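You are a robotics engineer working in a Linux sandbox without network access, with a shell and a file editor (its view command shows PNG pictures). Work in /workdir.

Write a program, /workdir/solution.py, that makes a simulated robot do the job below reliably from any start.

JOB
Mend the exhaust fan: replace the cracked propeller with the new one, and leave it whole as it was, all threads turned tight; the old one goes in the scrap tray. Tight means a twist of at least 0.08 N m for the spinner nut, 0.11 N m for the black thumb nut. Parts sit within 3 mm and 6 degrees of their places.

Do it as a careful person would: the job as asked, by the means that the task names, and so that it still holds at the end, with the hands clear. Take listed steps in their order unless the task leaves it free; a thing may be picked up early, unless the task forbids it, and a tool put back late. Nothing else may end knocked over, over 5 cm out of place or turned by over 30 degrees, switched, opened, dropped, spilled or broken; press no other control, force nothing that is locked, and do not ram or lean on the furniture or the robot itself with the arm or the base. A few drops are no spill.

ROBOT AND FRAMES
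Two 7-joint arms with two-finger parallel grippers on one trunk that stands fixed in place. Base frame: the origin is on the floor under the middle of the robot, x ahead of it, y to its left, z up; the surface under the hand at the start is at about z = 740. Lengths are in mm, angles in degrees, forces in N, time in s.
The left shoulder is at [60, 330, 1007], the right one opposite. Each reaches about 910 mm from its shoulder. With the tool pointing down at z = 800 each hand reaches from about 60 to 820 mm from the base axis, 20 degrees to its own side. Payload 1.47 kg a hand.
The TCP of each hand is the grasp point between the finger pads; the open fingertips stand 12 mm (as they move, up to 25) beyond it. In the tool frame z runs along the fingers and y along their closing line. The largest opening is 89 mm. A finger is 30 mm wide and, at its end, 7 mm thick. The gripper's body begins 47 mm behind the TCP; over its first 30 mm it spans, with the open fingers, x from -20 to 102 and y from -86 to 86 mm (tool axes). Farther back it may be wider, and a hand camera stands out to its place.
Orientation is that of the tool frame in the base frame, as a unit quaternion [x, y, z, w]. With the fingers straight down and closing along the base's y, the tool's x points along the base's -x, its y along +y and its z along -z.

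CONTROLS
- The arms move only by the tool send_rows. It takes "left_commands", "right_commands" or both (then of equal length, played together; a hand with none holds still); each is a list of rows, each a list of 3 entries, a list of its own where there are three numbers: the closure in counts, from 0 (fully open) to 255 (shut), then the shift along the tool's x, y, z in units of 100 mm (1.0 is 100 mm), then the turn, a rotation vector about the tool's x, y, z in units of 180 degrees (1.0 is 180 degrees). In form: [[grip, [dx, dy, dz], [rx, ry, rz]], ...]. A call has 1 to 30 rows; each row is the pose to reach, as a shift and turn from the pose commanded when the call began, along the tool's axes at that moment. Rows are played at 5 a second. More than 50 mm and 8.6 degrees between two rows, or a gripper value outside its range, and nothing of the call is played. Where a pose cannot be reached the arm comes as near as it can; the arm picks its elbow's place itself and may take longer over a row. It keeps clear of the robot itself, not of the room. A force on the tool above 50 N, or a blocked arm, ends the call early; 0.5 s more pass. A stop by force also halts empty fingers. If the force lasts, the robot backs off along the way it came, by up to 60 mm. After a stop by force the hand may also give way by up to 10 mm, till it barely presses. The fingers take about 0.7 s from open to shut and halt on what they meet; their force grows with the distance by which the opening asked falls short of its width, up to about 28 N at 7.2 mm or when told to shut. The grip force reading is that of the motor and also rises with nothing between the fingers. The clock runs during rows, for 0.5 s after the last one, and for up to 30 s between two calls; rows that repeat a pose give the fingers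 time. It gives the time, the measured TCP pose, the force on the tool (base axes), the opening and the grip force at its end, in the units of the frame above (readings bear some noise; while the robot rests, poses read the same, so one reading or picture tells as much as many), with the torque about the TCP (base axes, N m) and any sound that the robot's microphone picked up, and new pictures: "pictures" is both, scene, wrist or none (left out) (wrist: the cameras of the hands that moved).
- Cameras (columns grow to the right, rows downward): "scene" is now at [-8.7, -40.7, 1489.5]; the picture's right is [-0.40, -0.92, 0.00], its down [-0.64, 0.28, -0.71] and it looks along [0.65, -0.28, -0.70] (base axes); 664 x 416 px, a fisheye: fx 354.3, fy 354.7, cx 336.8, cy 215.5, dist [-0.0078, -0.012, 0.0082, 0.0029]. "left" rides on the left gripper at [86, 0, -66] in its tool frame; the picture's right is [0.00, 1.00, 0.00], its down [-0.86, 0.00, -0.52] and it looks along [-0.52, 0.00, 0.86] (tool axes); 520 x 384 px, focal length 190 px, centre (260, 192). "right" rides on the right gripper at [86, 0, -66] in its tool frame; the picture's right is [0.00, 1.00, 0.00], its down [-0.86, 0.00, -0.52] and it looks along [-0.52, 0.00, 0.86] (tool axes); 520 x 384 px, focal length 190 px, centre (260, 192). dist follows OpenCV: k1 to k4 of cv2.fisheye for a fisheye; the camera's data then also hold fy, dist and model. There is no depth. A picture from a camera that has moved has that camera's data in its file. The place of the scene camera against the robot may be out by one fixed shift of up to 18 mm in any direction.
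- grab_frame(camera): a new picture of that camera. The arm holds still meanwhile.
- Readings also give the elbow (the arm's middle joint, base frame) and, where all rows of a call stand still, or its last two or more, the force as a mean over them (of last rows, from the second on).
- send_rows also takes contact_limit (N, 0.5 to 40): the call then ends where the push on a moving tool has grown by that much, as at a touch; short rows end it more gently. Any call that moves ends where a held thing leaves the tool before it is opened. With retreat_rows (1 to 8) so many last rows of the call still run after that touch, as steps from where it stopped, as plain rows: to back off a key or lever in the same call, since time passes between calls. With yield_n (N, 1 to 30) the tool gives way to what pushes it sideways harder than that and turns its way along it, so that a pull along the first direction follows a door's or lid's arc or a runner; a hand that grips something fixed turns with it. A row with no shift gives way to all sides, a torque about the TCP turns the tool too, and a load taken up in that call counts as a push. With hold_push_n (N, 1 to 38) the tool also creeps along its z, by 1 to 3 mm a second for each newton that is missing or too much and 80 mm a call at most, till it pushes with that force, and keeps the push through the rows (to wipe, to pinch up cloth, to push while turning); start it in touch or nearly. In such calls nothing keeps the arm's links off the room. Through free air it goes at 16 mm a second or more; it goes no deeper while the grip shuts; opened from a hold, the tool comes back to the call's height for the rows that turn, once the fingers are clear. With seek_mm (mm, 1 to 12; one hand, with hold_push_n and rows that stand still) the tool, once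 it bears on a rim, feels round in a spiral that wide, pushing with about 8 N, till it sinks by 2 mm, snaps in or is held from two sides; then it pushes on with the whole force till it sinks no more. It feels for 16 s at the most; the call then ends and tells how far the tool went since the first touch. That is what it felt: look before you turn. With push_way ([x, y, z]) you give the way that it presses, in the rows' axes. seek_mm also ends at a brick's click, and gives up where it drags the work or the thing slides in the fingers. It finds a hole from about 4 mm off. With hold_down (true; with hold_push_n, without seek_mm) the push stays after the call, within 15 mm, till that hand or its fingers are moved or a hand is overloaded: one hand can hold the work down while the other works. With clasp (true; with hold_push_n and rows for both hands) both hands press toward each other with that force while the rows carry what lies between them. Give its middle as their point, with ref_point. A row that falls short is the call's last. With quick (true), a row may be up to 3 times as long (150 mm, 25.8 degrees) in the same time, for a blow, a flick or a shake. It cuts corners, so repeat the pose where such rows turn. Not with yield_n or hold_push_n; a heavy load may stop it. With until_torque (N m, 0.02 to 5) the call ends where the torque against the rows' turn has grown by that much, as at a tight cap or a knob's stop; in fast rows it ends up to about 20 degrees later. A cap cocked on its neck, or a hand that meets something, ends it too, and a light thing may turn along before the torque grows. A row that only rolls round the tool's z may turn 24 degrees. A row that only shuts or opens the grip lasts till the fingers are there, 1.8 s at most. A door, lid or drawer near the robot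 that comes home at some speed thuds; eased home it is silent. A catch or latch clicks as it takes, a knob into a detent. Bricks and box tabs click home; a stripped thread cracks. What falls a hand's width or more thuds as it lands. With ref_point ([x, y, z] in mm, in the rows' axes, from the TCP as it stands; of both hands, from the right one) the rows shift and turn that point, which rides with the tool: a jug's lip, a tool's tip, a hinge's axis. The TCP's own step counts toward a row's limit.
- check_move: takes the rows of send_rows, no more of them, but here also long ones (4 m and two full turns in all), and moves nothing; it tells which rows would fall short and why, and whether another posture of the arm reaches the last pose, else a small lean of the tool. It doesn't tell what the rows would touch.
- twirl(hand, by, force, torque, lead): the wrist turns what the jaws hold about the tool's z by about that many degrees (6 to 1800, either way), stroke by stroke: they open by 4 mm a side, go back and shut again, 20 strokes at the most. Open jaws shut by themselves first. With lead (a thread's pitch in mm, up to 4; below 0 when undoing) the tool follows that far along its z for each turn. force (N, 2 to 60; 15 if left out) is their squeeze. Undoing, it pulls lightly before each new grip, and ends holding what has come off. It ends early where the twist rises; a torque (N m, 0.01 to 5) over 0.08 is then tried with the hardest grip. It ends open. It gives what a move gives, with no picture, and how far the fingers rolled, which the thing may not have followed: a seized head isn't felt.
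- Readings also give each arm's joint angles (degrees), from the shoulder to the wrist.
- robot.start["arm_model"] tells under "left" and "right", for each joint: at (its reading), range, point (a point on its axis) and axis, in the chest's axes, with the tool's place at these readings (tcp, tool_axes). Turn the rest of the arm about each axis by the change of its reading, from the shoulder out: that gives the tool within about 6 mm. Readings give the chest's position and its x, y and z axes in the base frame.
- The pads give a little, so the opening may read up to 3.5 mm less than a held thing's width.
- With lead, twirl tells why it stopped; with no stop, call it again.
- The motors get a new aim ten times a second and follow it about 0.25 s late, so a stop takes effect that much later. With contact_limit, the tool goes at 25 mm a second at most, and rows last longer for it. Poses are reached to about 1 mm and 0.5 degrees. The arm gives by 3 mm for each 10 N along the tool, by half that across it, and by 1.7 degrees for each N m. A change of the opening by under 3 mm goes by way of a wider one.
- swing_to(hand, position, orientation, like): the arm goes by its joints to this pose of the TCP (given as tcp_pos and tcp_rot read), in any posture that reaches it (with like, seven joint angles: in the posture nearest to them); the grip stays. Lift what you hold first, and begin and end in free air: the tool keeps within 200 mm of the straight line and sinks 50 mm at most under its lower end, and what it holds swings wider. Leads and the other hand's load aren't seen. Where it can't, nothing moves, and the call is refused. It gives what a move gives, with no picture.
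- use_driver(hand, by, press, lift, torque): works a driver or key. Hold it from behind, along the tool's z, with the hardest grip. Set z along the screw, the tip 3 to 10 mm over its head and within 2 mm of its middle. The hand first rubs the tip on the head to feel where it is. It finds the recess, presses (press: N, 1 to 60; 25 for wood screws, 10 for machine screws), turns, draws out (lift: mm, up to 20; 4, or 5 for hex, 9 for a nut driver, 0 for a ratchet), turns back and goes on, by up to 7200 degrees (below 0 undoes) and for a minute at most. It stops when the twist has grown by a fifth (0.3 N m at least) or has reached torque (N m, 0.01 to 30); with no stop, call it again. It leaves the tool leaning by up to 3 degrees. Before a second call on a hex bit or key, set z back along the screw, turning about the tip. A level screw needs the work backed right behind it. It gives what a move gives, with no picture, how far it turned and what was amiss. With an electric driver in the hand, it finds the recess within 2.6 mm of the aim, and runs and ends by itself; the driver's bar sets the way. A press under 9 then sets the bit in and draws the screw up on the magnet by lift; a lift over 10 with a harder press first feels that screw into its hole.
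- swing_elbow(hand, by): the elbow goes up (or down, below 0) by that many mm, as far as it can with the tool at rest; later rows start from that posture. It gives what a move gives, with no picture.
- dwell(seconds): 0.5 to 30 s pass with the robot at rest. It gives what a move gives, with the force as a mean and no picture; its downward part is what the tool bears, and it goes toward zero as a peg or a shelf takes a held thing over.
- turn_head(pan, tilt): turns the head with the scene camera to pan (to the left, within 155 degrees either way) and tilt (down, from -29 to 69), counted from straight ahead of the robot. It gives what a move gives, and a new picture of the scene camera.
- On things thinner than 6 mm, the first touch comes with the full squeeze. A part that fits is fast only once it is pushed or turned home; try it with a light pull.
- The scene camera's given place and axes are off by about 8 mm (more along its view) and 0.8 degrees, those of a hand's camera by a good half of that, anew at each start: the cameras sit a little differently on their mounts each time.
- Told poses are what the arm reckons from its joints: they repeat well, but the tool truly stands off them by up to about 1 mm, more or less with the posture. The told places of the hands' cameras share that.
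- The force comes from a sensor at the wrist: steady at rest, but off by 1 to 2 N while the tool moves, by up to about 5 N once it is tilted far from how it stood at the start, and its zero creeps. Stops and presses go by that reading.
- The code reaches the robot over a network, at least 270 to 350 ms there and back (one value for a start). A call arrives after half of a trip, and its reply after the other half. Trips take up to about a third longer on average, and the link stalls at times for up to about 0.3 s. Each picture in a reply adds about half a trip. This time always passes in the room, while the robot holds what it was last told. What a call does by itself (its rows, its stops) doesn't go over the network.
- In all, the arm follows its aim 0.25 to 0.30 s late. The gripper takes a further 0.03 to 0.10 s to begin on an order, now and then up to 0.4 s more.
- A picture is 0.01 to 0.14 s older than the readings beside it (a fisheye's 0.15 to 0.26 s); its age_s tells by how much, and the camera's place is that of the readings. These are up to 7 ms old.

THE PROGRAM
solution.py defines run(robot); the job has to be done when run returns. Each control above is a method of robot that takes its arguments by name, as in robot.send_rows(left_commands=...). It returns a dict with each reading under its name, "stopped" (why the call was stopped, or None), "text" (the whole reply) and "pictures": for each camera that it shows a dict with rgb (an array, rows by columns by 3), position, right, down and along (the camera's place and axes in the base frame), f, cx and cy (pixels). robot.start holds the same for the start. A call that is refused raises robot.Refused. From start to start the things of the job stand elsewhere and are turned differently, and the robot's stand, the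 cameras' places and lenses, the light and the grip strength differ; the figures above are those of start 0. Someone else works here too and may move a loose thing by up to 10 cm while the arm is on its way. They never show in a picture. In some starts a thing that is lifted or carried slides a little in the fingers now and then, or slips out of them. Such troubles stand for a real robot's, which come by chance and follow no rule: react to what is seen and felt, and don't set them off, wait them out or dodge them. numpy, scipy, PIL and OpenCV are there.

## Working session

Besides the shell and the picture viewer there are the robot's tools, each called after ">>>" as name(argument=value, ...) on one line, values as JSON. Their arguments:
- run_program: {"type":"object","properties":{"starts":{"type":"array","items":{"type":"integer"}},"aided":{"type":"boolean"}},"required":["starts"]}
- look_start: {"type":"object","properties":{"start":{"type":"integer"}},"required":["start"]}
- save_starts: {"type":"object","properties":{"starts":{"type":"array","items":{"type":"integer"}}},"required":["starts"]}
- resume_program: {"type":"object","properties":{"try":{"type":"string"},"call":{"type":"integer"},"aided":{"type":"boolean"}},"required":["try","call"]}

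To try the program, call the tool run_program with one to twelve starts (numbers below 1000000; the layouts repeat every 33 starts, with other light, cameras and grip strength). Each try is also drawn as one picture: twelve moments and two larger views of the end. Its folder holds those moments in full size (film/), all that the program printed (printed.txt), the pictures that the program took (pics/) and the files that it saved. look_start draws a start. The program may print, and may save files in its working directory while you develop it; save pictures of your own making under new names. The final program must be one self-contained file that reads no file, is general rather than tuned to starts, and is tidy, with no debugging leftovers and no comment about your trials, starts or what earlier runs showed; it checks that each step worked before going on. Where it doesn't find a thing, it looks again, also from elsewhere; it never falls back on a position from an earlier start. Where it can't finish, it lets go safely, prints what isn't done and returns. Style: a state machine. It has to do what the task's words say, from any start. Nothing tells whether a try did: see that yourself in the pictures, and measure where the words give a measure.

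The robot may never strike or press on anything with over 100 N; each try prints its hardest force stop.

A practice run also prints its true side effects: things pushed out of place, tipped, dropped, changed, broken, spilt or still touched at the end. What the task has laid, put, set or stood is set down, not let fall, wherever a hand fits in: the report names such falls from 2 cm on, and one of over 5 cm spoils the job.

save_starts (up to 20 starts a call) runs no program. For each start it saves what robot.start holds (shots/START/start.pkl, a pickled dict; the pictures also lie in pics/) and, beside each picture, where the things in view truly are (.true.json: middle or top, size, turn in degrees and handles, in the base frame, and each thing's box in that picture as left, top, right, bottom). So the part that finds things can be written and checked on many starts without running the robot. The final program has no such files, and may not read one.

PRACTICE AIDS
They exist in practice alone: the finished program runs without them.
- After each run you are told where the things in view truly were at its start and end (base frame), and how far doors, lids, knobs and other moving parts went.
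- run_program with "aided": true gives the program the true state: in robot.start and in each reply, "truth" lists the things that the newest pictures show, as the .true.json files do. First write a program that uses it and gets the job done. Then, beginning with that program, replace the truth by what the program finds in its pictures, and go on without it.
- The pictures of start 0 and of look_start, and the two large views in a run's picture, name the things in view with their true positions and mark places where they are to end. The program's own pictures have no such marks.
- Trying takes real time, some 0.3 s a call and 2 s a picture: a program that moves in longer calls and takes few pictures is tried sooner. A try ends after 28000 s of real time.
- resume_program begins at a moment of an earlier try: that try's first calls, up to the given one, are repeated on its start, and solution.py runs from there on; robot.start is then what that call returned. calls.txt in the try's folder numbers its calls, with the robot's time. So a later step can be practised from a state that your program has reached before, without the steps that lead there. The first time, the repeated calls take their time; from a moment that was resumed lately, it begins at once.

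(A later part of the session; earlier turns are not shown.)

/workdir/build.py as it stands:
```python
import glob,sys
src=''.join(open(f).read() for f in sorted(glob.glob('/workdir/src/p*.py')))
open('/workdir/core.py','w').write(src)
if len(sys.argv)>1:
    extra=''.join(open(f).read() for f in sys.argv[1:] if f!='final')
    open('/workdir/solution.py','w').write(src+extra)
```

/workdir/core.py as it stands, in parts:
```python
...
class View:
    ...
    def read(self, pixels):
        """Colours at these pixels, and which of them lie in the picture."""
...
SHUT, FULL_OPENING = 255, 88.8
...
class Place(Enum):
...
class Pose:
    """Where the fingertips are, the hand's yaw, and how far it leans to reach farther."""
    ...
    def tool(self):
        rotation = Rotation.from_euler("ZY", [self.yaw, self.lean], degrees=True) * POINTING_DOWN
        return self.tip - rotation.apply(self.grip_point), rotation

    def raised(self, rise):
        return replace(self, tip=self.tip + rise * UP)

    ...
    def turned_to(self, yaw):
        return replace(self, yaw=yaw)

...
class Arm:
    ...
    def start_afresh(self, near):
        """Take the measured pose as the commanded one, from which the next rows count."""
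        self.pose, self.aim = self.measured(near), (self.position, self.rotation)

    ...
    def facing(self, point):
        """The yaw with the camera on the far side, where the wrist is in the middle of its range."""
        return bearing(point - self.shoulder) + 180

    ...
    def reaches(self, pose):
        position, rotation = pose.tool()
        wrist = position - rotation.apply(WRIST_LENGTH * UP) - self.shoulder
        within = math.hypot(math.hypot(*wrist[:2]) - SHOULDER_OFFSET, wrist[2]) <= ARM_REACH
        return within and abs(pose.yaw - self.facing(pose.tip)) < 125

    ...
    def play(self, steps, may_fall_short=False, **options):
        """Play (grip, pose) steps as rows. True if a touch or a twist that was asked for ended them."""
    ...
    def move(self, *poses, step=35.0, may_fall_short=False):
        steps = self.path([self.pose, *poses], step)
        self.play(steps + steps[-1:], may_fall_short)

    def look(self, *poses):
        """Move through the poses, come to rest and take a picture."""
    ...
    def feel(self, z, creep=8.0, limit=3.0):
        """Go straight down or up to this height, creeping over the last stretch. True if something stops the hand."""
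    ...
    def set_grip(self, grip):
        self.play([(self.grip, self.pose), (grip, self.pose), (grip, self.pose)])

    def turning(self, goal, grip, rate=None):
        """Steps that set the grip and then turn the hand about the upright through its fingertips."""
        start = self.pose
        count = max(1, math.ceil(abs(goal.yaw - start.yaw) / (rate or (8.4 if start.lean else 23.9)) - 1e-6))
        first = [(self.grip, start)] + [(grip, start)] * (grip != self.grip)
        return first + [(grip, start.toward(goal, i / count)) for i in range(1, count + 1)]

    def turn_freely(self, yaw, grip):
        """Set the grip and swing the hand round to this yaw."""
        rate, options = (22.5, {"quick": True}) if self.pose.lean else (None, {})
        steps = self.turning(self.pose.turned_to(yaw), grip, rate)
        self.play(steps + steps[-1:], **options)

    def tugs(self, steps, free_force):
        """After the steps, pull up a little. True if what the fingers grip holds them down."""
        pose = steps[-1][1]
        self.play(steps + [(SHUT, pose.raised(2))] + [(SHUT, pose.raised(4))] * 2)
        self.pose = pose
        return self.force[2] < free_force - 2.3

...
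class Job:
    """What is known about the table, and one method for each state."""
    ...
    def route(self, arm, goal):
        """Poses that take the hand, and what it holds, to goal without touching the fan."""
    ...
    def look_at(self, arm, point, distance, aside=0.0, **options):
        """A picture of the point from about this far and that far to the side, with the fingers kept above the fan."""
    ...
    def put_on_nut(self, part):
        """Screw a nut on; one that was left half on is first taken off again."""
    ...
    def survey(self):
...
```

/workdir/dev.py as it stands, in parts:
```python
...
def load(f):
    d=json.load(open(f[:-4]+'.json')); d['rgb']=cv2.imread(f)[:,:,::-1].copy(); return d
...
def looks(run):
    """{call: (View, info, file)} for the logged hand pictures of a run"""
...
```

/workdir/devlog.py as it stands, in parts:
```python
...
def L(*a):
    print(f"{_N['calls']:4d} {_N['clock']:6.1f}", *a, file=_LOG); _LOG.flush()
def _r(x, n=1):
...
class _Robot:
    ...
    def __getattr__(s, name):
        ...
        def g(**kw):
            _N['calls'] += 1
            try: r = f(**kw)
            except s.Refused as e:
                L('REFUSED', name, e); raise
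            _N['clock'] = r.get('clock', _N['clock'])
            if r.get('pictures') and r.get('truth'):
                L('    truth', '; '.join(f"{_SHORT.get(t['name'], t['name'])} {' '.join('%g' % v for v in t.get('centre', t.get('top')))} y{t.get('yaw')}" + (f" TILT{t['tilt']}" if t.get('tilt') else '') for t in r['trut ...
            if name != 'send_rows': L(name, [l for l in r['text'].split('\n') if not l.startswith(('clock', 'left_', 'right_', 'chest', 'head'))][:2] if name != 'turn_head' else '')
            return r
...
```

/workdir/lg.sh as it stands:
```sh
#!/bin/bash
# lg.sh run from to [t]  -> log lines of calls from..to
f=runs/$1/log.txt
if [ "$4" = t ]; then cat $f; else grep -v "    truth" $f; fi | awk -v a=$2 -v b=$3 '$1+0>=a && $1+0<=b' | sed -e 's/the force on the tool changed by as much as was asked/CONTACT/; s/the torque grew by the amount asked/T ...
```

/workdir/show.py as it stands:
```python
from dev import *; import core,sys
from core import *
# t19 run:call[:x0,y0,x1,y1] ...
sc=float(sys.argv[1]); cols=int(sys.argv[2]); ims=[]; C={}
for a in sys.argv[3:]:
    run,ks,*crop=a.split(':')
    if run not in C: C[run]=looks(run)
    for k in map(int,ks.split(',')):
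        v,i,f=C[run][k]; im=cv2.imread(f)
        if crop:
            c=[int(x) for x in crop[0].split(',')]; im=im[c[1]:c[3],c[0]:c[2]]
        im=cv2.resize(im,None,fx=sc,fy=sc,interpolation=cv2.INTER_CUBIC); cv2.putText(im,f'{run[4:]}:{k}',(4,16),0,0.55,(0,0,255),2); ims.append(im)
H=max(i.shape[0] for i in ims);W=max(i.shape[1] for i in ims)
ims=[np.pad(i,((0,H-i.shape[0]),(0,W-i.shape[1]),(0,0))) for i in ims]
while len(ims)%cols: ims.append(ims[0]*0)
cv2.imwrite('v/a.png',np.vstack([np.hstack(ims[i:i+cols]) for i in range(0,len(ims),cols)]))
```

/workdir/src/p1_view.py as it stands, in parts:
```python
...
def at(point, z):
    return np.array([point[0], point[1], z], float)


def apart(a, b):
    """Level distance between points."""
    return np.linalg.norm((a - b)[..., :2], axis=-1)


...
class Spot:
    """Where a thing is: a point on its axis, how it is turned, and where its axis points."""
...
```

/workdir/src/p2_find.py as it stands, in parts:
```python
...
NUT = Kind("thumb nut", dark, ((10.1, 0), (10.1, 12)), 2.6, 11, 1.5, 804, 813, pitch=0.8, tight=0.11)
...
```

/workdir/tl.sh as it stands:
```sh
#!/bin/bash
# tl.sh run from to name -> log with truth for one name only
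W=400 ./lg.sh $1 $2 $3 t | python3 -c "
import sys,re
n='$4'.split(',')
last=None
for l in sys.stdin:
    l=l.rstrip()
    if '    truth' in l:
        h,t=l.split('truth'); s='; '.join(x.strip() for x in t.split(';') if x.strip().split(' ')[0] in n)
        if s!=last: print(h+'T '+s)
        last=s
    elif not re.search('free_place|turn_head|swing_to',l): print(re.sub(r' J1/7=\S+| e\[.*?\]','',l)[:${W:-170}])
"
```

```bash
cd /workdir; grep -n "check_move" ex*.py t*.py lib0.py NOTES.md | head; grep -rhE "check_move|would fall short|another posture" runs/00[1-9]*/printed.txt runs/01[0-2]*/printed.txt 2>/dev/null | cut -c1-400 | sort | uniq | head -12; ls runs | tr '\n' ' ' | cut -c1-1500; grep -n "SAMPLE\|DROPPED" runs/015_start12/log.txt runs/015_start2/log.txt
```

```text
ex2.py:9:            print(robot.check_move(**{h+'_commands':[[0,(d/100).tolist(),[0,0,0]]]})['text'])
left hand would fall short: row 1 (row 1: the arm is stretched; short by 39.0 mm and 0.0 degrees; no clear posture reaches the last pose from here; it does with the tool turned by [0.0, -30.0, 0.0] degrees about the base axes)
right hand would fall short: row 1 (row 1: the arm is stretched; short by 45.0 mm and 0.0 degrees; no clear posture reaches the last pose from here; it does with the tool turned by [21.0, -21.0, 0.0] degrees about the base axes)
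003_start0 004_start0 005_start0 006_start0 006_start1 007_start0 007_start15 007_start2 007_start3 008_start0 009_start0 010_start0 010_start1 010_start17 010_start19 010_start2 010_start23 010_start24 010_start26 010_start30 010_start6 010_start7 010_start9 011_start0 011_start1 011_start17 011_start2 011_start23 011_start7 012_start0 012_start1 012_start17 012_start2 012_start23 012_start7 013_start0 013_start1 013_start17 013_start19 013_start2 013_start22 013_start23 013_start24 013_start29 013_start6 013_start7 013_start9 014_start10 014_start11 014_start12 014_start13 014_start14 014_start16 014_start18 014_start20 014_start3 014_start4 014_start5 014_start8 015_start1 015_start12 015_start17 015_start18 015_start2 015_start20 015_start4 015_start5 015_start6 015_start7 015_start8 015_start9 
runs/015_start12/log.txt:57:  33  117.5 DROPPED thumb nut [-113.1 91.6 20.5] 0.0
runs/015_start12/log.txt:73:  39  139.7 SAMPLE thumb nut [396.0 71.0 746.0]
runs/015_start12/log.txt:136:  93  319.1 DROPPED thumb nut [69.3 -78.3 24.1] 45
runs/015_start12/log.txt:152:  99  341.5 SAMPLE thumb nut [725.0 -81.0 810.0]
runs/015_start12/log.txt:165: 106  357.3 DROPPED guard [-63.8 -27.7 40.0] 0.0
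runs/015_start12/log.txt:181: 112  379.3 SAMPLE guard [585.0 -39.0 817.0]
runs/015_start2/log.txt:57:  33  118.5 DROPPED thumb nut [-88.7 83.6 20.5] 0.0
runs/015_start2/log.txt:73:  39  141.5 SAMPLE thumb nut [499.0 101.0 808.0]
runs/015_start2/log.txt:114:  71  255.9 DROPPED thumb nut [-93.1 -52.4 20.5] 0.0
runs/015_start2/log.txt:130:  77  278.8 SAMPLE thumb nut [507.0 -12.0 808.0]
runs/015_start2/log.txt:145:  86  301.7 DROPPED guard [-36.8 -2.1 40.0] 0.0
runs/015_start2/log.txt:161:  92  326.1 SAMPLE guard [566.0 38.0 824.0]
```

```bash
cd /workdir; cat > ex9.py <<'EOF'

# ===== experiment: flipped nut, check_move, side views
def resumed(robot):
    robot = _Robot(robot)
    s = dict(robot.start); s['pictures'] = {h: robot.grab_frame(camera=h)['pictures'][h] for h in ('left', 'right')}
    robot.start = s
    return robot
def run(robot):
    robot = resumed(robot)
    job = Job(robot); job.survey()
    arm = job.left
    arm.move(*job.route(arm, Pose(np.array([360., 70, 850]), arm.facing(np.array([360., 70, 850])))))
    first = True
    for pt in ([360., 70, 745], [300., 0, 745], [420., 160, 745], [330., 200, 745], [540., 60, 745]):
        pt = np.array(pt); L('POINT', pt, apart(pt, arm.shoulder))
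        for lean in (-22., 45., 60.):
            line = ''
            for turn in range(-120, 121, 30):
                poses = [Pose(at(pt, 850), arm.facing(pt) + turn * k, lean * k) for k in (0.5, 1)] + [Pose(pt, arm.facing(pt) + turn, lean)]
                origin, back = arm.aim[0], arm.aim[1].inv()
                rows = [[0, (back.apply(p - origin) / 100).tolist(), ((back * r).as_rotvec() / math.pi).tolist()] for p, r in (q.tool() for q in poses)]
                r = robot.check_move(left_commands=rows)
                if first: L(r.keys(), r['text']); first = False
                ok = 'fall short' not in r['text']
                line += ' ' + ('ok' if ok else r['text'].split('(row')[1][3:22].replace(' ', '_'))[:19] + ('' if arm.reaches(poses[-1]) else '!')
            L('  lean', lean, line)
    for turn, lean in ((0, 50.), (-60, 50.)):
        pt = at(job.fan.point + [-105, 0, 0], 750)
        job.look_at(arm, pt, 230, yaw=arm.facing(pt) + turn * 0.98, leans=(lean,), slant=0)
    nut = job.nuts[0]; nut.place, nut.spot = Place.TABLE, Spot(np.array([396., 71, 740]))
    try: job.put_on_nut(nut); print('tight', nut.tight)
    except Exception as e: print(repr(e)); L(traceback.format_exc())
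EOF
python3 build.py devlog.py ex9.py
```

```text
(no output)
```

>>> resume_program(try="015_start12", call=39, aided=true)

```text
start 12: the program ran to its end; ended at 237 s after 156 calls; force stops 0; side effects: vf nut0 is still touched; picture: runs/016_start12/film.png
truly, at the start (base frame, mm): new propeller middle [511.0, -315.0, 753.0], turned 64.0 degrees; small wire guard middle [650.0, -10.0, 817.0], turned -90.0 degrees; spinner nut middle [650.0, -10.0, 801.0], turned -90.0 degrees; black thumb nut middle [564.0, 76.0, 810.0], turned -90.0 degrees; cracked propeller middle [650.0, -10.0, 780.0], turned -90.0 degrees; scrap top [752.0, -259.0, 744.0], turned -86.0 degrees; exhaust fan middle [650.0, -10.0, 776.0], turned -90.0 degrees; scrap tray middle [752.0, -259.0, 752.0], turned -86.0 degrees; red cross screwdriver middle [500.0, -633.0, 811.0], turned -90.0 degrees; tool block middle [500.0, -635.0, 763.0], turned -90.0 degrees
truly, at the end (base frame, mm): new propeller middle [511.0, -315.0, 753.0], turned 64.0 degrees; small wire guard middle [650.0, -9.0, 817.0], turned -90.0 degrees; spinner nut middle [650.0, -9.0, 801.0], turned -90.0 degrees; black thumb nut middle [563.0, 78.0, 840.0], turned 140.0 degrees; cracked propeller middle [649.0, -9.0, 780.0], turned -90.0 degrees; scrap top [752.0, -259.0, 744.0], turned -86.0 degrees; exhaust fan middle [650.0, -9.0, 776.0], turned -90.0 degrees; red cross screwdriver middle [500.0, -633.0, 811.0], turned -90.0 degrees; tool block middle [500.0, -635.0, 763.0], turned -90.0 degrees; yellow t-shirt middle [736.0, 401.0, 742.0], its own corners (two of the hem, then the upper outer ends) [[493.0, 551.0, 742.0], [517.0, 218.0, 742.0], [868.0, 157.0, 743.0], [833.0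, 661.0, 743.0]], the middle of its top edge [938.0, 415.0, 742.0], 100% lying open; scrap tray middle [752.0, -259.0, 752.0], turned -86.0 degrees
Trouble('the left hand did not get there: out of reach')
```

```bash
cd /workdir; W=330 ./lg.sh 016_start12 8 400 | grep -v "check_move" | head -70; python3 show.py 1.3 2 016_start12:$(python3 -c "
import pickle;V=pickle.load(open('runs/016_start12/views.pkl','rb'));print(','.join(map(str,list(V)[3:5])))")
```

```text
   8  157.7   look l n17 <[582.0 31.0 898.7] 150.2 20> e[-0.2 0.0 0.0] F[0.1 -0.2 -0.3] Tz0.030 w88.8 J1/7=24/2 
   9  162.1   look l n17 <[628.6 -43.2 904.8] 249.7 0> e[0.4 0.0 -0.3] F[-0.1 -0.1 -0.2] Tz-0.000 w88.8 J1/7=37/100 
   9  162.1     calibrate(([650.0 -12.0 802.0] 45.00)) -> ([-3.14 -2.57 0.29 -0.47 0.39 0.02],([649.41 -9.76 802.00] 45.11))
   9  162.1     nut_share([563.6 -95.9 802.0]) -> 0.00
   9  162.1     nut_share([735.2 76.4 802.0]) -> 0.00
   9  162.1     nut_share([563.6 -95.9 802.0]) -> 0.00
   9  162.1     nut_share([735.2 76.4 802.0]) -> 0.00
   9  162.1     nut_share([563.6 -95.9 802.0]) -> 0.00
   9  162.1     nut_share([735.2 76.4 802.0]) -> 0.00
   9  162.1     nut_share([563.3 76.1 802.0]) -> 0.00
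   9  162.1     nut_share([735.6 -95.6 802.0]) -> 1.00
   9  162.1     nut_share([563.3 76.1 802.0]) -> 0.00
   9  162.1     nut_share([735.6 -95.6 802.0]) -> 1.00
   9  162.1     nut_share([563.3 76.1 802.0]) -> 0.00
   9  162.1     nut_share([735.6 -95.6 802.0]) -> 1.00
   9  162.1     spot_tray([550.0 0.0 740.0], 480, 0.30) -> ([754.38 -256.37 744.00] 4.00)
  10  167.3   move l n17 <[359.9 69.9 850.0] 139.1 0> e[-0.1 -0.1 0.0] F[0.4 -0.2 -0.3] Tz0.000 w88.8 J1/7=35/-0 
  10  167.3 POINT [360.  70. 745.] 396.9333067405657
  11  167.3 dict_keys(['stopped', 'text', 'every row is in reach', 'truth', 'pictures']) every row is in reach
  19  167.3   lean -22.0  ok ok ok ok ok ok ok ok ok
  28  167.3   lean 45.0  ok ok ok ok ok ok ok ok ok
  37  167.3   lean 60.0  ok ok ok ok ok ok ok ok ok
  37  167.3 POINT [300.   0. 745.] 407.9412335128676
  46  167.3   lean -22.0  ok ok ok ok ok ok ok ok ok
  55  167.3   lean 45.0  ok ok ok ok ok ok ok ok ok
  64  167.3   lean 60.0  ok ok ok ok ok ok ok ok ok
  64  167.3 POINT [420. 160. 745.] 398.12567111403405
  73  167.3   lean -22.0  ok ok ok ok ok ok ok ok ok
  82  167.3   lean 45.0  ok ok ok ok ok ok ok ok ok
  91  167.3   lean 60.0  ok ok ok ok ok ok ok ok ok
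  91  167.3 POINT [330. 200. 745.] 299.669901725215
 100  167.3   lean -22.0  ok ok ok ok ok ok ok ok ok
 109  167.3   lean 45.0  ok ok ok _the_arm_would_meet _joint_4_at_its_end ok ok ok ok
 118  167.3   lean 60.0  ok ok ok _the_arm_would_meet _joint_4_at_its_end _joint_4_at_its_end ok ok ok
 118  167.3 POINT [540.  60. 745.] 550.7159431140523
 127  167.3   lean -22.0  ok ok ok ok ok ok ok ok ok
 136  167.3   lean 45.0  ok ok ok ok ok ok ok ok ok
 145  167.3   lean 60.0  ok ok ok ok ok ok ok ok ok
 146  210.2   look l n12 <[404.5 88.2 762.7] 145.1 50> e[-0.2 -0.1 -0.1] F[0.0 -0.1 -0.2] Tz0.071 w88.8 J1/7=40/3 
 147  213.6   look l n12 <[558.8 206.5 801.1] 86.0 50> e[-0.1 0.1 -0.3] F[0.1 0.0 -0.1] Tz0.039 w88.8 J1/7=1/42 
 147  213.6 PICK left thumb nut0 0.00
 147  213.6 LOCATE left thumb nut0
 148  217.3   look l n14 <[387.2 140.8 825.8] 142.6 0> e[0.2 -0.3 0.2] F[0.0 0.2 0.0] Tz-0.000 w88.8 J1/7=70/147 
 149  219.9   look l n8 <[325.9 62.1 825.6] 142.4 0> e[-0.1 0.2 0.0] F[-0.2 0.1 -0.1] Tz-0.000 w88.8 J1/7=92/154 
 149  219.9     find_part(thumb nut, [396.0 71.0 740.0], 40, ([735.6 -95.6 804.0])) -> ([395.49 69.94 740.00] 0.00)
 150  223.0   look l n8 <[395.8 69.9 773.3] 142.4 0> e[0.3 -0.1 -0.7] F[0.0 0.0 0.0] Tz0.000 w31.5 J1/7=75/143 
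 150  223.0     fit_part[pick](thumb nut, [395.5 69.9 740.0]) -> [-0.33 -0.28]
 150  223.0 GRASP left thumb nut [395.3 69.8 740.0] <[395.5 69.9 741.5] 142.2 0>
 151  224.6   move l n3 <[395.8 69.8 773.4] 142.4 0> e[0.4 -0.0 -0.6] F[0.0 0.1 -0.1] Tz0.000 w31.5 J1/7=75/143 
 152  227.9   feel l n12 <[395.9 69.7 741.7] 142.4 0> e[0.5 -0.1 0.2] F[-0.2 0.1 -0.1] Tz-0.000 w31.5 J1/7=73/141 
 153  229.8   set_grip l n3 <[395.9 69.6 741.8] 141.9 0> e[0.6 -0.2 0.3] F[-0.1 0.0 -0.1] Tz-0.000 w20.4 J1/7=73/140 
 154  231.4   move l n4 <[395.0 69.8 765.9] 141.9 0> e[-0.4 -0.0 -0.6] F[-0.1 0.0 -0.2] Tz-0.000 w20.4 J1/7=74/142 
 154  231.4 OFFER left f 119.00
 155  234.7   look l n12 <[563.5 75.6 836.1] 152.9 0> e[0.2 -0.5 -0.4] F[0.0 0.1 -0.2] Tz0.000 w20.4 J1/7=39/163 
 155  234.7     find_fan(([649.4 -9.8 802.0] 135.11)) -> ([649.15 -10.42 802.00] 135.04)
 155  234.7     fit_part[check_hold](thumb nut, [563.5 75.6 834.6]) -> [-0.50 -0.50]
 156  236.5   move l n18 <[562.3 76.9 835.8] 173.1 0> e[-0.8 1.4 13.3] F[0.0 -0.1 0.1] Tz0.000 w20.4 J1/7=45/176 ['left hand out of reach, approached as far as the arm can: row 4 (row 4: joint 6, 7 at its end (1 is at the shoulder); short by 1.0 mm and 4.0 degrees)']
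 156  236.5 TROUBLE offer Trouble('the left hand did not get there: out of reach')
 156  236.5 Traceback (most recent call last):
```

View /workdir/v/a.png

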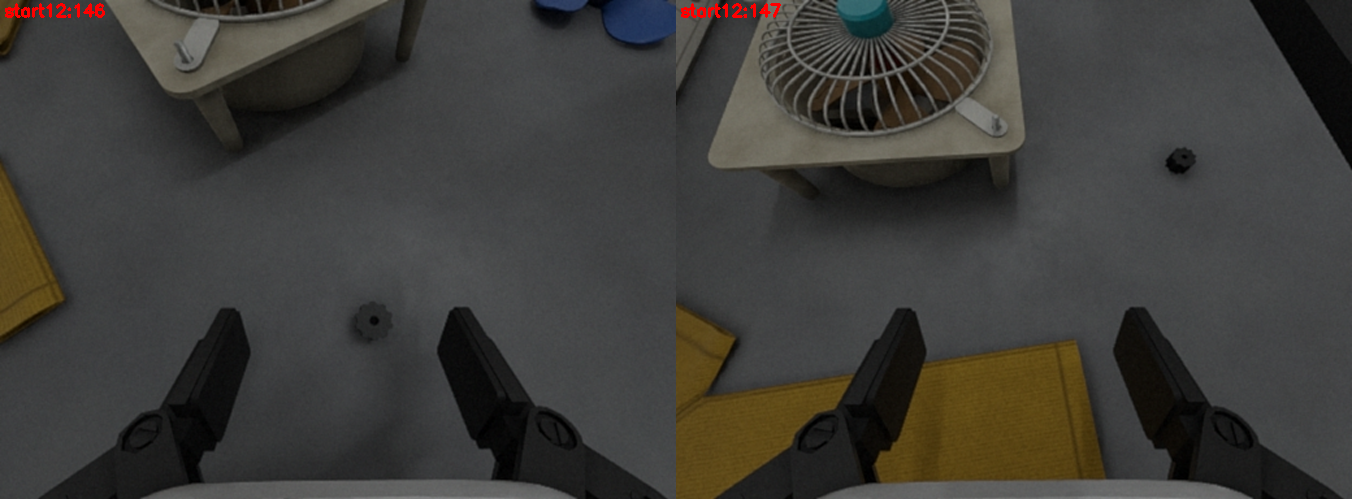

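```bash
cd /workdir; python3 - <<'EOF'
from dev import *
from core import *
A=looks('016_start12')
def ray(v,px,z):
    p=v.picture; d=np.array([(px[0]-p['cx']+.5)/p['f'],(px[1]-p['cy']+.5)/p['f'],1])@v.axes
    return v.position+d*(z-v.position[2])/d[2]-[649.4,-9.8,0]
for k,pxs in ((146,[(222,146),(242,147),(233,151),(396,57),(409,60)]),(147,[(993-676,185),(1008-676,186),(806-676,196),(817-676,192)])):
    for px in pxs: print(k,np.round(ray(A[k][0],np.array(px)/1.3,740)))
EOF
python3 - <<'EOF'
s=open('/workdir/ex9.py').read()
a=s.index("    arm = job.left\n"); b=s.index("    nut = job.nuts[0]")
open('/workdir/ex9.py','w').write(s[:a]+s[b:])
EOF
python3 build.py devlog.py ex9.py
```

```text
146 [-81.  96. 740.]
146 [-91.  84. 740.]
146 [-90.  92. 740.]
146 [-82. -80. 740.]
146 [-91. -87. 740.]
147 [-79.  90. 740.]
147 [-93.  92. 740.]
147 [ 90.  90. 740.]
147 [ 81.  86. 740.]
```

>>> resume_program(try="015_start12", call=39, aided=true)

```text
start 12: the program ran to its end; ended at 225 s after 28 calls; force stops 0; side effects: vf nut0 is still touched; picture: runs/017_start12/film.png
truly, at the start (base frame, mm): new propeller middle [511.0, -315.0, 753.0], turned 64.0 degrees; small wire guard middle [650.0, -10.0, 817.0], turned -90.0 degrees; spinner nut middle [650.0, -10.0, 801.0], turned -90.0 degrees; black thumb nut middle [564.0, 76.0, 810.0], turned -90.0 degrees; cracked propeller middle [650.0, -10.0, 780.0], turned -90.0 degrees; scrap top [752.0, -259.0, 744.0], turned -86.0 degrees; exhaust fan middle [650.0, -10.0, 776.0], turned -90.0 degrees; scrap tray middle [752.0, -259.0, 752.0], turned -86.0 degrees; red cross screwdriver middle [500.0, -633.0, 811.0], turned -90.0 degrees; tool block middle [500.0, -635.0, 763.0], turned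 -90.0 degrees
truly, at the end (base frame, mm): new propeller middle [511.0, -315.0, 753.0], turned 64.0 degrees; small wire guard middle [650.0, -9.0, 817.0], turned -90.0 degrees; spinner nut middle [650.0, -9.0, 801.0], turned -90.0 degrees; black thumb nut middle [563.0, 77.0, 841.0], turned -121.0 degrees; cracked propeller middle [649.0, -9.0, 780.0], turned -90.0 degrees; scrap top [752.0, -259.0, 744.0], turned -86.0 degrees; exhaust fan middle [650.0, -9.0, 776.0], turned -90.0 degrees; red cross screwdriver middle [500.0, -633.0, 811.0], turned -90.0 degrees; tool block middle [500.0, -635.0, 763.0], turned -90.0 degrees; yellow t-shirt middle [736.0, 401.0, 742.0], its own corners (two of the hem, then the upper outer ends) [[493.0, 551.0, 742.0], [517.0, 218.0, 742.0], [868.0, 157.0, 743.0], [833.0, 661.0, 743.0]], the middle of its top edge [938.0, 415.0, 742.0], 100% lying open; scrap tray middle [752.0, -259.0, 752.0], turned -86.0 degrees
Trouble('the thumb nut does not go on')
```

```bash
cd /workdir; W=260 ./tl.sh 017_start12 14 30 nut | grep -v nut_share | head -60
```

```text
  14  178.3   feel l n12 <[395.8 70.6 741.7] 142.7 0> F[0.0 -0.1 0.0] Tz0.000 w31.5
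  15  180.2   set_grip l n3 <[395.8 70.5 741.8] 142.2 0> F[0.0 -0.1 0.0] Tz0.000 w20.4
  16  181.8   move l n4 <[395.8 70.3 766.6] 142.2 0> F[-0.1 -0.1 -0.4] Tz-0.010 w20.4
  16  181.8 OFFER left f 119.00
  17  185.1     T nut 563 77 841 y120.0 TILT180
  17  185.1   look l n12 <[563.0 76.4 836.0] 153.4 0> F[-0.2 0.1 -0.2] Tz-0.010 w20.4
  17  185.1     find_fan(([649.3 -9.8 802.0] 134.82)) -> ([649.15 -9.91 802.00] 134.81)
  17  185.1     fit_part[check_hold](thumb nut, [563.0 76.4 834.5]) -> [-0.25 -0.25]
  18  189.7   move l n18 <[563.6 76.5 822.4] 272.3 0> F[-0.1 0.1 -0.1] Tz-0.010 w20.4
  19  192.9   feel l n12 <[564.1 76.5 806.6] 272.3 0> F[0.0 0.1 -0.2] Tz0.000 w20.4
  20  194.9   move l n6 <[563.6 76.7 836.4] 272.3 0> F[-0.3 -0.1 -0.1] Tz-0.010 w20.4
  21  199.8   look l n20 <[563.4 76.5 836.8] 153.4 0> F[0.0 -0.1 -0.1] Tz0.000 w20.4
  21  199.8     find_fan(([649.2 -9.9 802.0] 134.81)) -> ([649.54 -9.55 802.00] 134.90)
  21  199.8     fit_part[check_hold](thumb nut, [563.4 76.5 835.3]) -> [-0.50 -0.25]
  22  204.4   move l n18 <[564.2 77.1 822.8] 271.9 0> F[-0.2 0.1 -0.1] Tz0.000 w20.4
  23  207.6   feel l n12 <[564.1 76.4 805.9] 272.4 0> F[-0.1 0.1 -0.1] Tz0.000 w20.4
  24  209.7   move l n6 <[564.3 76.5 836.3] 272.4 0> F[0.0 0.0 -0.2] Tz0.000 w20.4
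  25  214.5     T nut 564 77 840 y120.0 TILT180
  25  214.5   look l n20 <[564.0 76.7 835.9] 153.5 0> F[0.0 0.2 -0.1] Tz0.000 w20.4
  25  214.5     find_fan(([649.5 -9.5 802.0] 134.90)) -> ([649.08 -9.86 802.00] 134.83)
  25  214.5     fit_part[check_hold](thumb nut, [564.0 76.7 834.4]) -> [-0.25 0.00]
  26  219.1   move l n18 <[563.4 76.3 822.2] 272.1 0> F[0.1 0.1 0.2] Tz-0.010 w20.4
  27  222.4   feel l n12 <[563.9 76.1 806.2] 272.1 0> F[-0.1 0.1 -0.2] Tz0.000 w20.4
  28  224.4   move l n6 <[563.1 76.1 836.5] 272.1 0> F[-0.1 -0.2 -0.3] Tz-0.010 w20.4
  28  224.4 TROUBLE offer Trouble('the thumb nut does not go on')
  28  224.4 Traceback (most recent call last):
```

```bash
cd /workdir; tail -14 runs/017_start12/calls.txt | cut -c1-150; cat > ex10.py <<'EOF'

# ===== experiment: does a flipped nut take the thread
def run(robot):
    robot = _Robot(robot)
    s = dict(robot.start); s['pictures'] = {h: robot.grab_frame(camera=h)['pictures'][h] for h in ('left', 'right')}
    robot.start = s
    job = Job(robot); arm = job.left; arm.grip = SHUT
    arm.start_afresh(Pose(arm.position, 272.0))
    L('pose', _r(arm.pose))
    f0 = arm.force[2]
    L(arm.feel(800, creep=10)); arm.look()
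    for i in range(2):
        p = arm.pose
        arm.play(arm.turning(p.raised(-1).turned_to(p.yaw - 230), SHUT, 15.0)); arm.look()
        L('tug', arm.tugs([(SHUT, arm.pose)], f0)); arm.look()
        arm.feel(800, creep=10)
        arm.turn_freely(p.yaw, NUT.open_grip); arm.set_grip(SHUT)
    arm.feel(825, creep=0); arm.look()
EOF
python3 build.py devlog.py ex10.py
```

```text
54 180.2 s send_rows
55 181.8 s send_rows
56 185.1 s send_rows
57 189.7 s send_rows
58 192.9 s send_rows
59 194.9 s send_rows
60 199.8 s send_rows
61 204.4 s send_rows
62 207.6 s send_rows
63 209.7 s send_rows
64 214.5 s send_rows
65 219.1 s send_rows
66 222.4 s send_rows
67 224.4 s send_rows
```

>>> resume_program(try="017_start12", call=58, aided=true)

```text
start 12: the program ran to its end; ended at 233 s after 20 calls; force stops 0; side effects: vf nut0 is still touched; picture: runs/018_start12/film.png
truly, at the start (base frame, mm): new propeller middle [511.0, -315.0, 753.0], turned 64.0 degrees; small wire guard middle [650.0, -10.0, 817.0], turned -90.0 degrees; spinner nut middle [650.0, -10.0, 801.0], turned -90.0 degrees; black thumb nut middle [564.0, 76.0, 810.0], turned -90.0 degrees; cracked propeller middle [650.0, -10.0, 780.0], turned -90.0 degrees; scrap top [752.0, -259.0, 744.0], turned -86.0 degrees; exhaust fan middle [650.0, -10.0, 776.0], turned -90.0 degrees; scrap tray middle [752.0, -259.0, 752.0], turned -86.0 degrees; red cross screwdriver middle [500.0, -633.0, 811.0], turned -90.0 degrees; tool block middle [500.0, -635.0, 763.0], turned -90.0 degrees
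truly, at the end (base frame, mm): new propeller middle [511.0, -315.0, 753.0], turned 64.0 degrees; small wire guard middle [650.0, -9.0, 817.0], turned -90.0 degrees; spinner nut middle [650.0, -9.0, 801.0], turned -90.0 degrees; black thumb nut middle [563.0, 77.0, 830.0], turned 139.0 degrees; black thumb nut middle [735.0, -95.0, 810.0], turned -90.0 degrees; cracked propeller middle [649.0, -9.0, 780.0], turned -90.0 degrees; scrap top [752.0, -259.0, 744.0], turned -86.0 degrees; exhaust fan middle [650.0, -9.0, 776.0], turned -90.0 degrees; red cross screwdriver middle [500.0, -633.0, 811.0], turned -90.0 degrees; tool block middle [500.0, -635.0, 763.0], turned -90.0 degrees; yellow t-shirt middle [736.0, 401.0, 742.0], its own corners (two of the hem, then the upper outer ends) [[493.0, 551.0, 742.0], [517.0, 218.0, 742.0], [868.0, 157.0, 743.0], [833.0, 661.0, 743.0]], the middle of its top edge [938.0, 415.0, 742.0], 100% lying open; scrap tray middle [752.0, -259.0, 752.0], turned -86.0 degrees
```

```bash
cd /workdir; W=200 ./tl.sh 018_start12 0 40 nut | head -50
```

```text
   1    0.0     T nut 564 77 811 y-121.0 TILT180; nut 735 -95 810 y-90.0
   1    0.0 grab_frame ['taken']
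   2    0.0 grab_frame ['taken']
   2    0.0 pose <[563.9 76.5 806.6] 272.3 0>
   3  195.5   feel l n7 <[563.8 76.6 805.8] 272.3 0> F[-0.1 0.0 0.4] Tz-0.010 w20.4 ["row 4: CONTACT
   3  195.5 True
   4  196.9     T nut 564 77 810 y-121.0 TILT180
   4  196.9   look l n3 <[564.0 76.6 805.8] 272.3 0> F[-0.1 0.1 0.2] Tz0.000 w20.4
   5  201.4   run l n17 <[563.7 76.1 805.6] 42.2 0> F[-0.2 0.4 2.7] Tz0.010 w20.4
   6  202.9     T nut 564 76 810 y9.0 TILT180
   6  202.9   look l n3 <[563.7 76.1 805.6] 42.1 0> F[-0.2 0.4 3.0] Tz-0.000 w20.4
   7  204.7   tugs l n4 <[563.3 76.2 808.0] 42.5 0> F[-0.2 0.1 -0.1] Tz0.000 w20.4
   7  204.7 tug False
   8  206.3     T nut 564 77 810 y9.0 TILT180
   8  206.3   look l n3 <[563.4 76.0 805.3] 42.5 0> F[-0.8 0.2 2.8] Tz0.000 w20.4
   9  207.8   feel l n5 <[563.3 76.2 805.3] 42.5 0> F[0.0 0.3 0.3] Tz-0.000 w20.4 ["row 3: CONTACT
  10  211.5   turn_freely l n13 <[564.1 76.3 805.3] 272.3 0> F[-0.2 0.1 -0.3] Tz0.000 w31.5
  11  213.1   set_grip l n3 <[564.1 76.3 805.3] 272.3 0> F[0.0 0.1 0.1] Tz0.000 w20.4
  12  217.3   run l n17 <[564.1 76.4 805.1] 42.1 0> F[-0.8 0.3 2.1] Tz0.000 w20.4
  13  218.8     T nut 564 77 810 y139.0 TILT180
  13  218.8   look l n3 <[564.1 76.4 805.0] 42.1 0> F[-0.9 0.6 2.5] Tz0.000 w20.4
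  14  220.6   tugs l n4 <[564.0 76.7 808.0] 42.3 0> F[0.0 0.2 -0.1] Tz-0.000 w20.4
  14  220.6 tug False
  15  222.0   look l n3 <[564.3 76.7 804.9] 42.5 0> F[-0.1 0.4 2.0] Tz-0.000 w20.4
  16  223.7   feel l n5 <[563.9 76.8 804.9] 42.3 0> F[-0.3 0.3 0.9] Tz0.000 w20.4 ["row 4: CONTACT
  17  227.3   turn_freely l n13 <[564.0 77.0 805.2] 272.3 0> F[-0.2 0.0 -0.1] Tz0.000 w31.3
  18  228.9   set_grip l n3 <[563.9 77.1 805.2] 272.1 0> F[-0.1 -0.1 -0.2] Tz0.000 w19.9
  19  231.0   feel l n6 <[563.5 77.0 825.3] 272.1 0> F[0.0 0.3 -0.3] Tz-0.000 w19.9
  20  232.4     T nut 563 77 830 y139.0 TILT180; nut 735 -95 810 y-90.0
  20  232.4   look l n3 <[563.4 77.1 825.1] 272.1 0> F[0.1 0.0 -0.2] Tz-0.000 w19.9
```

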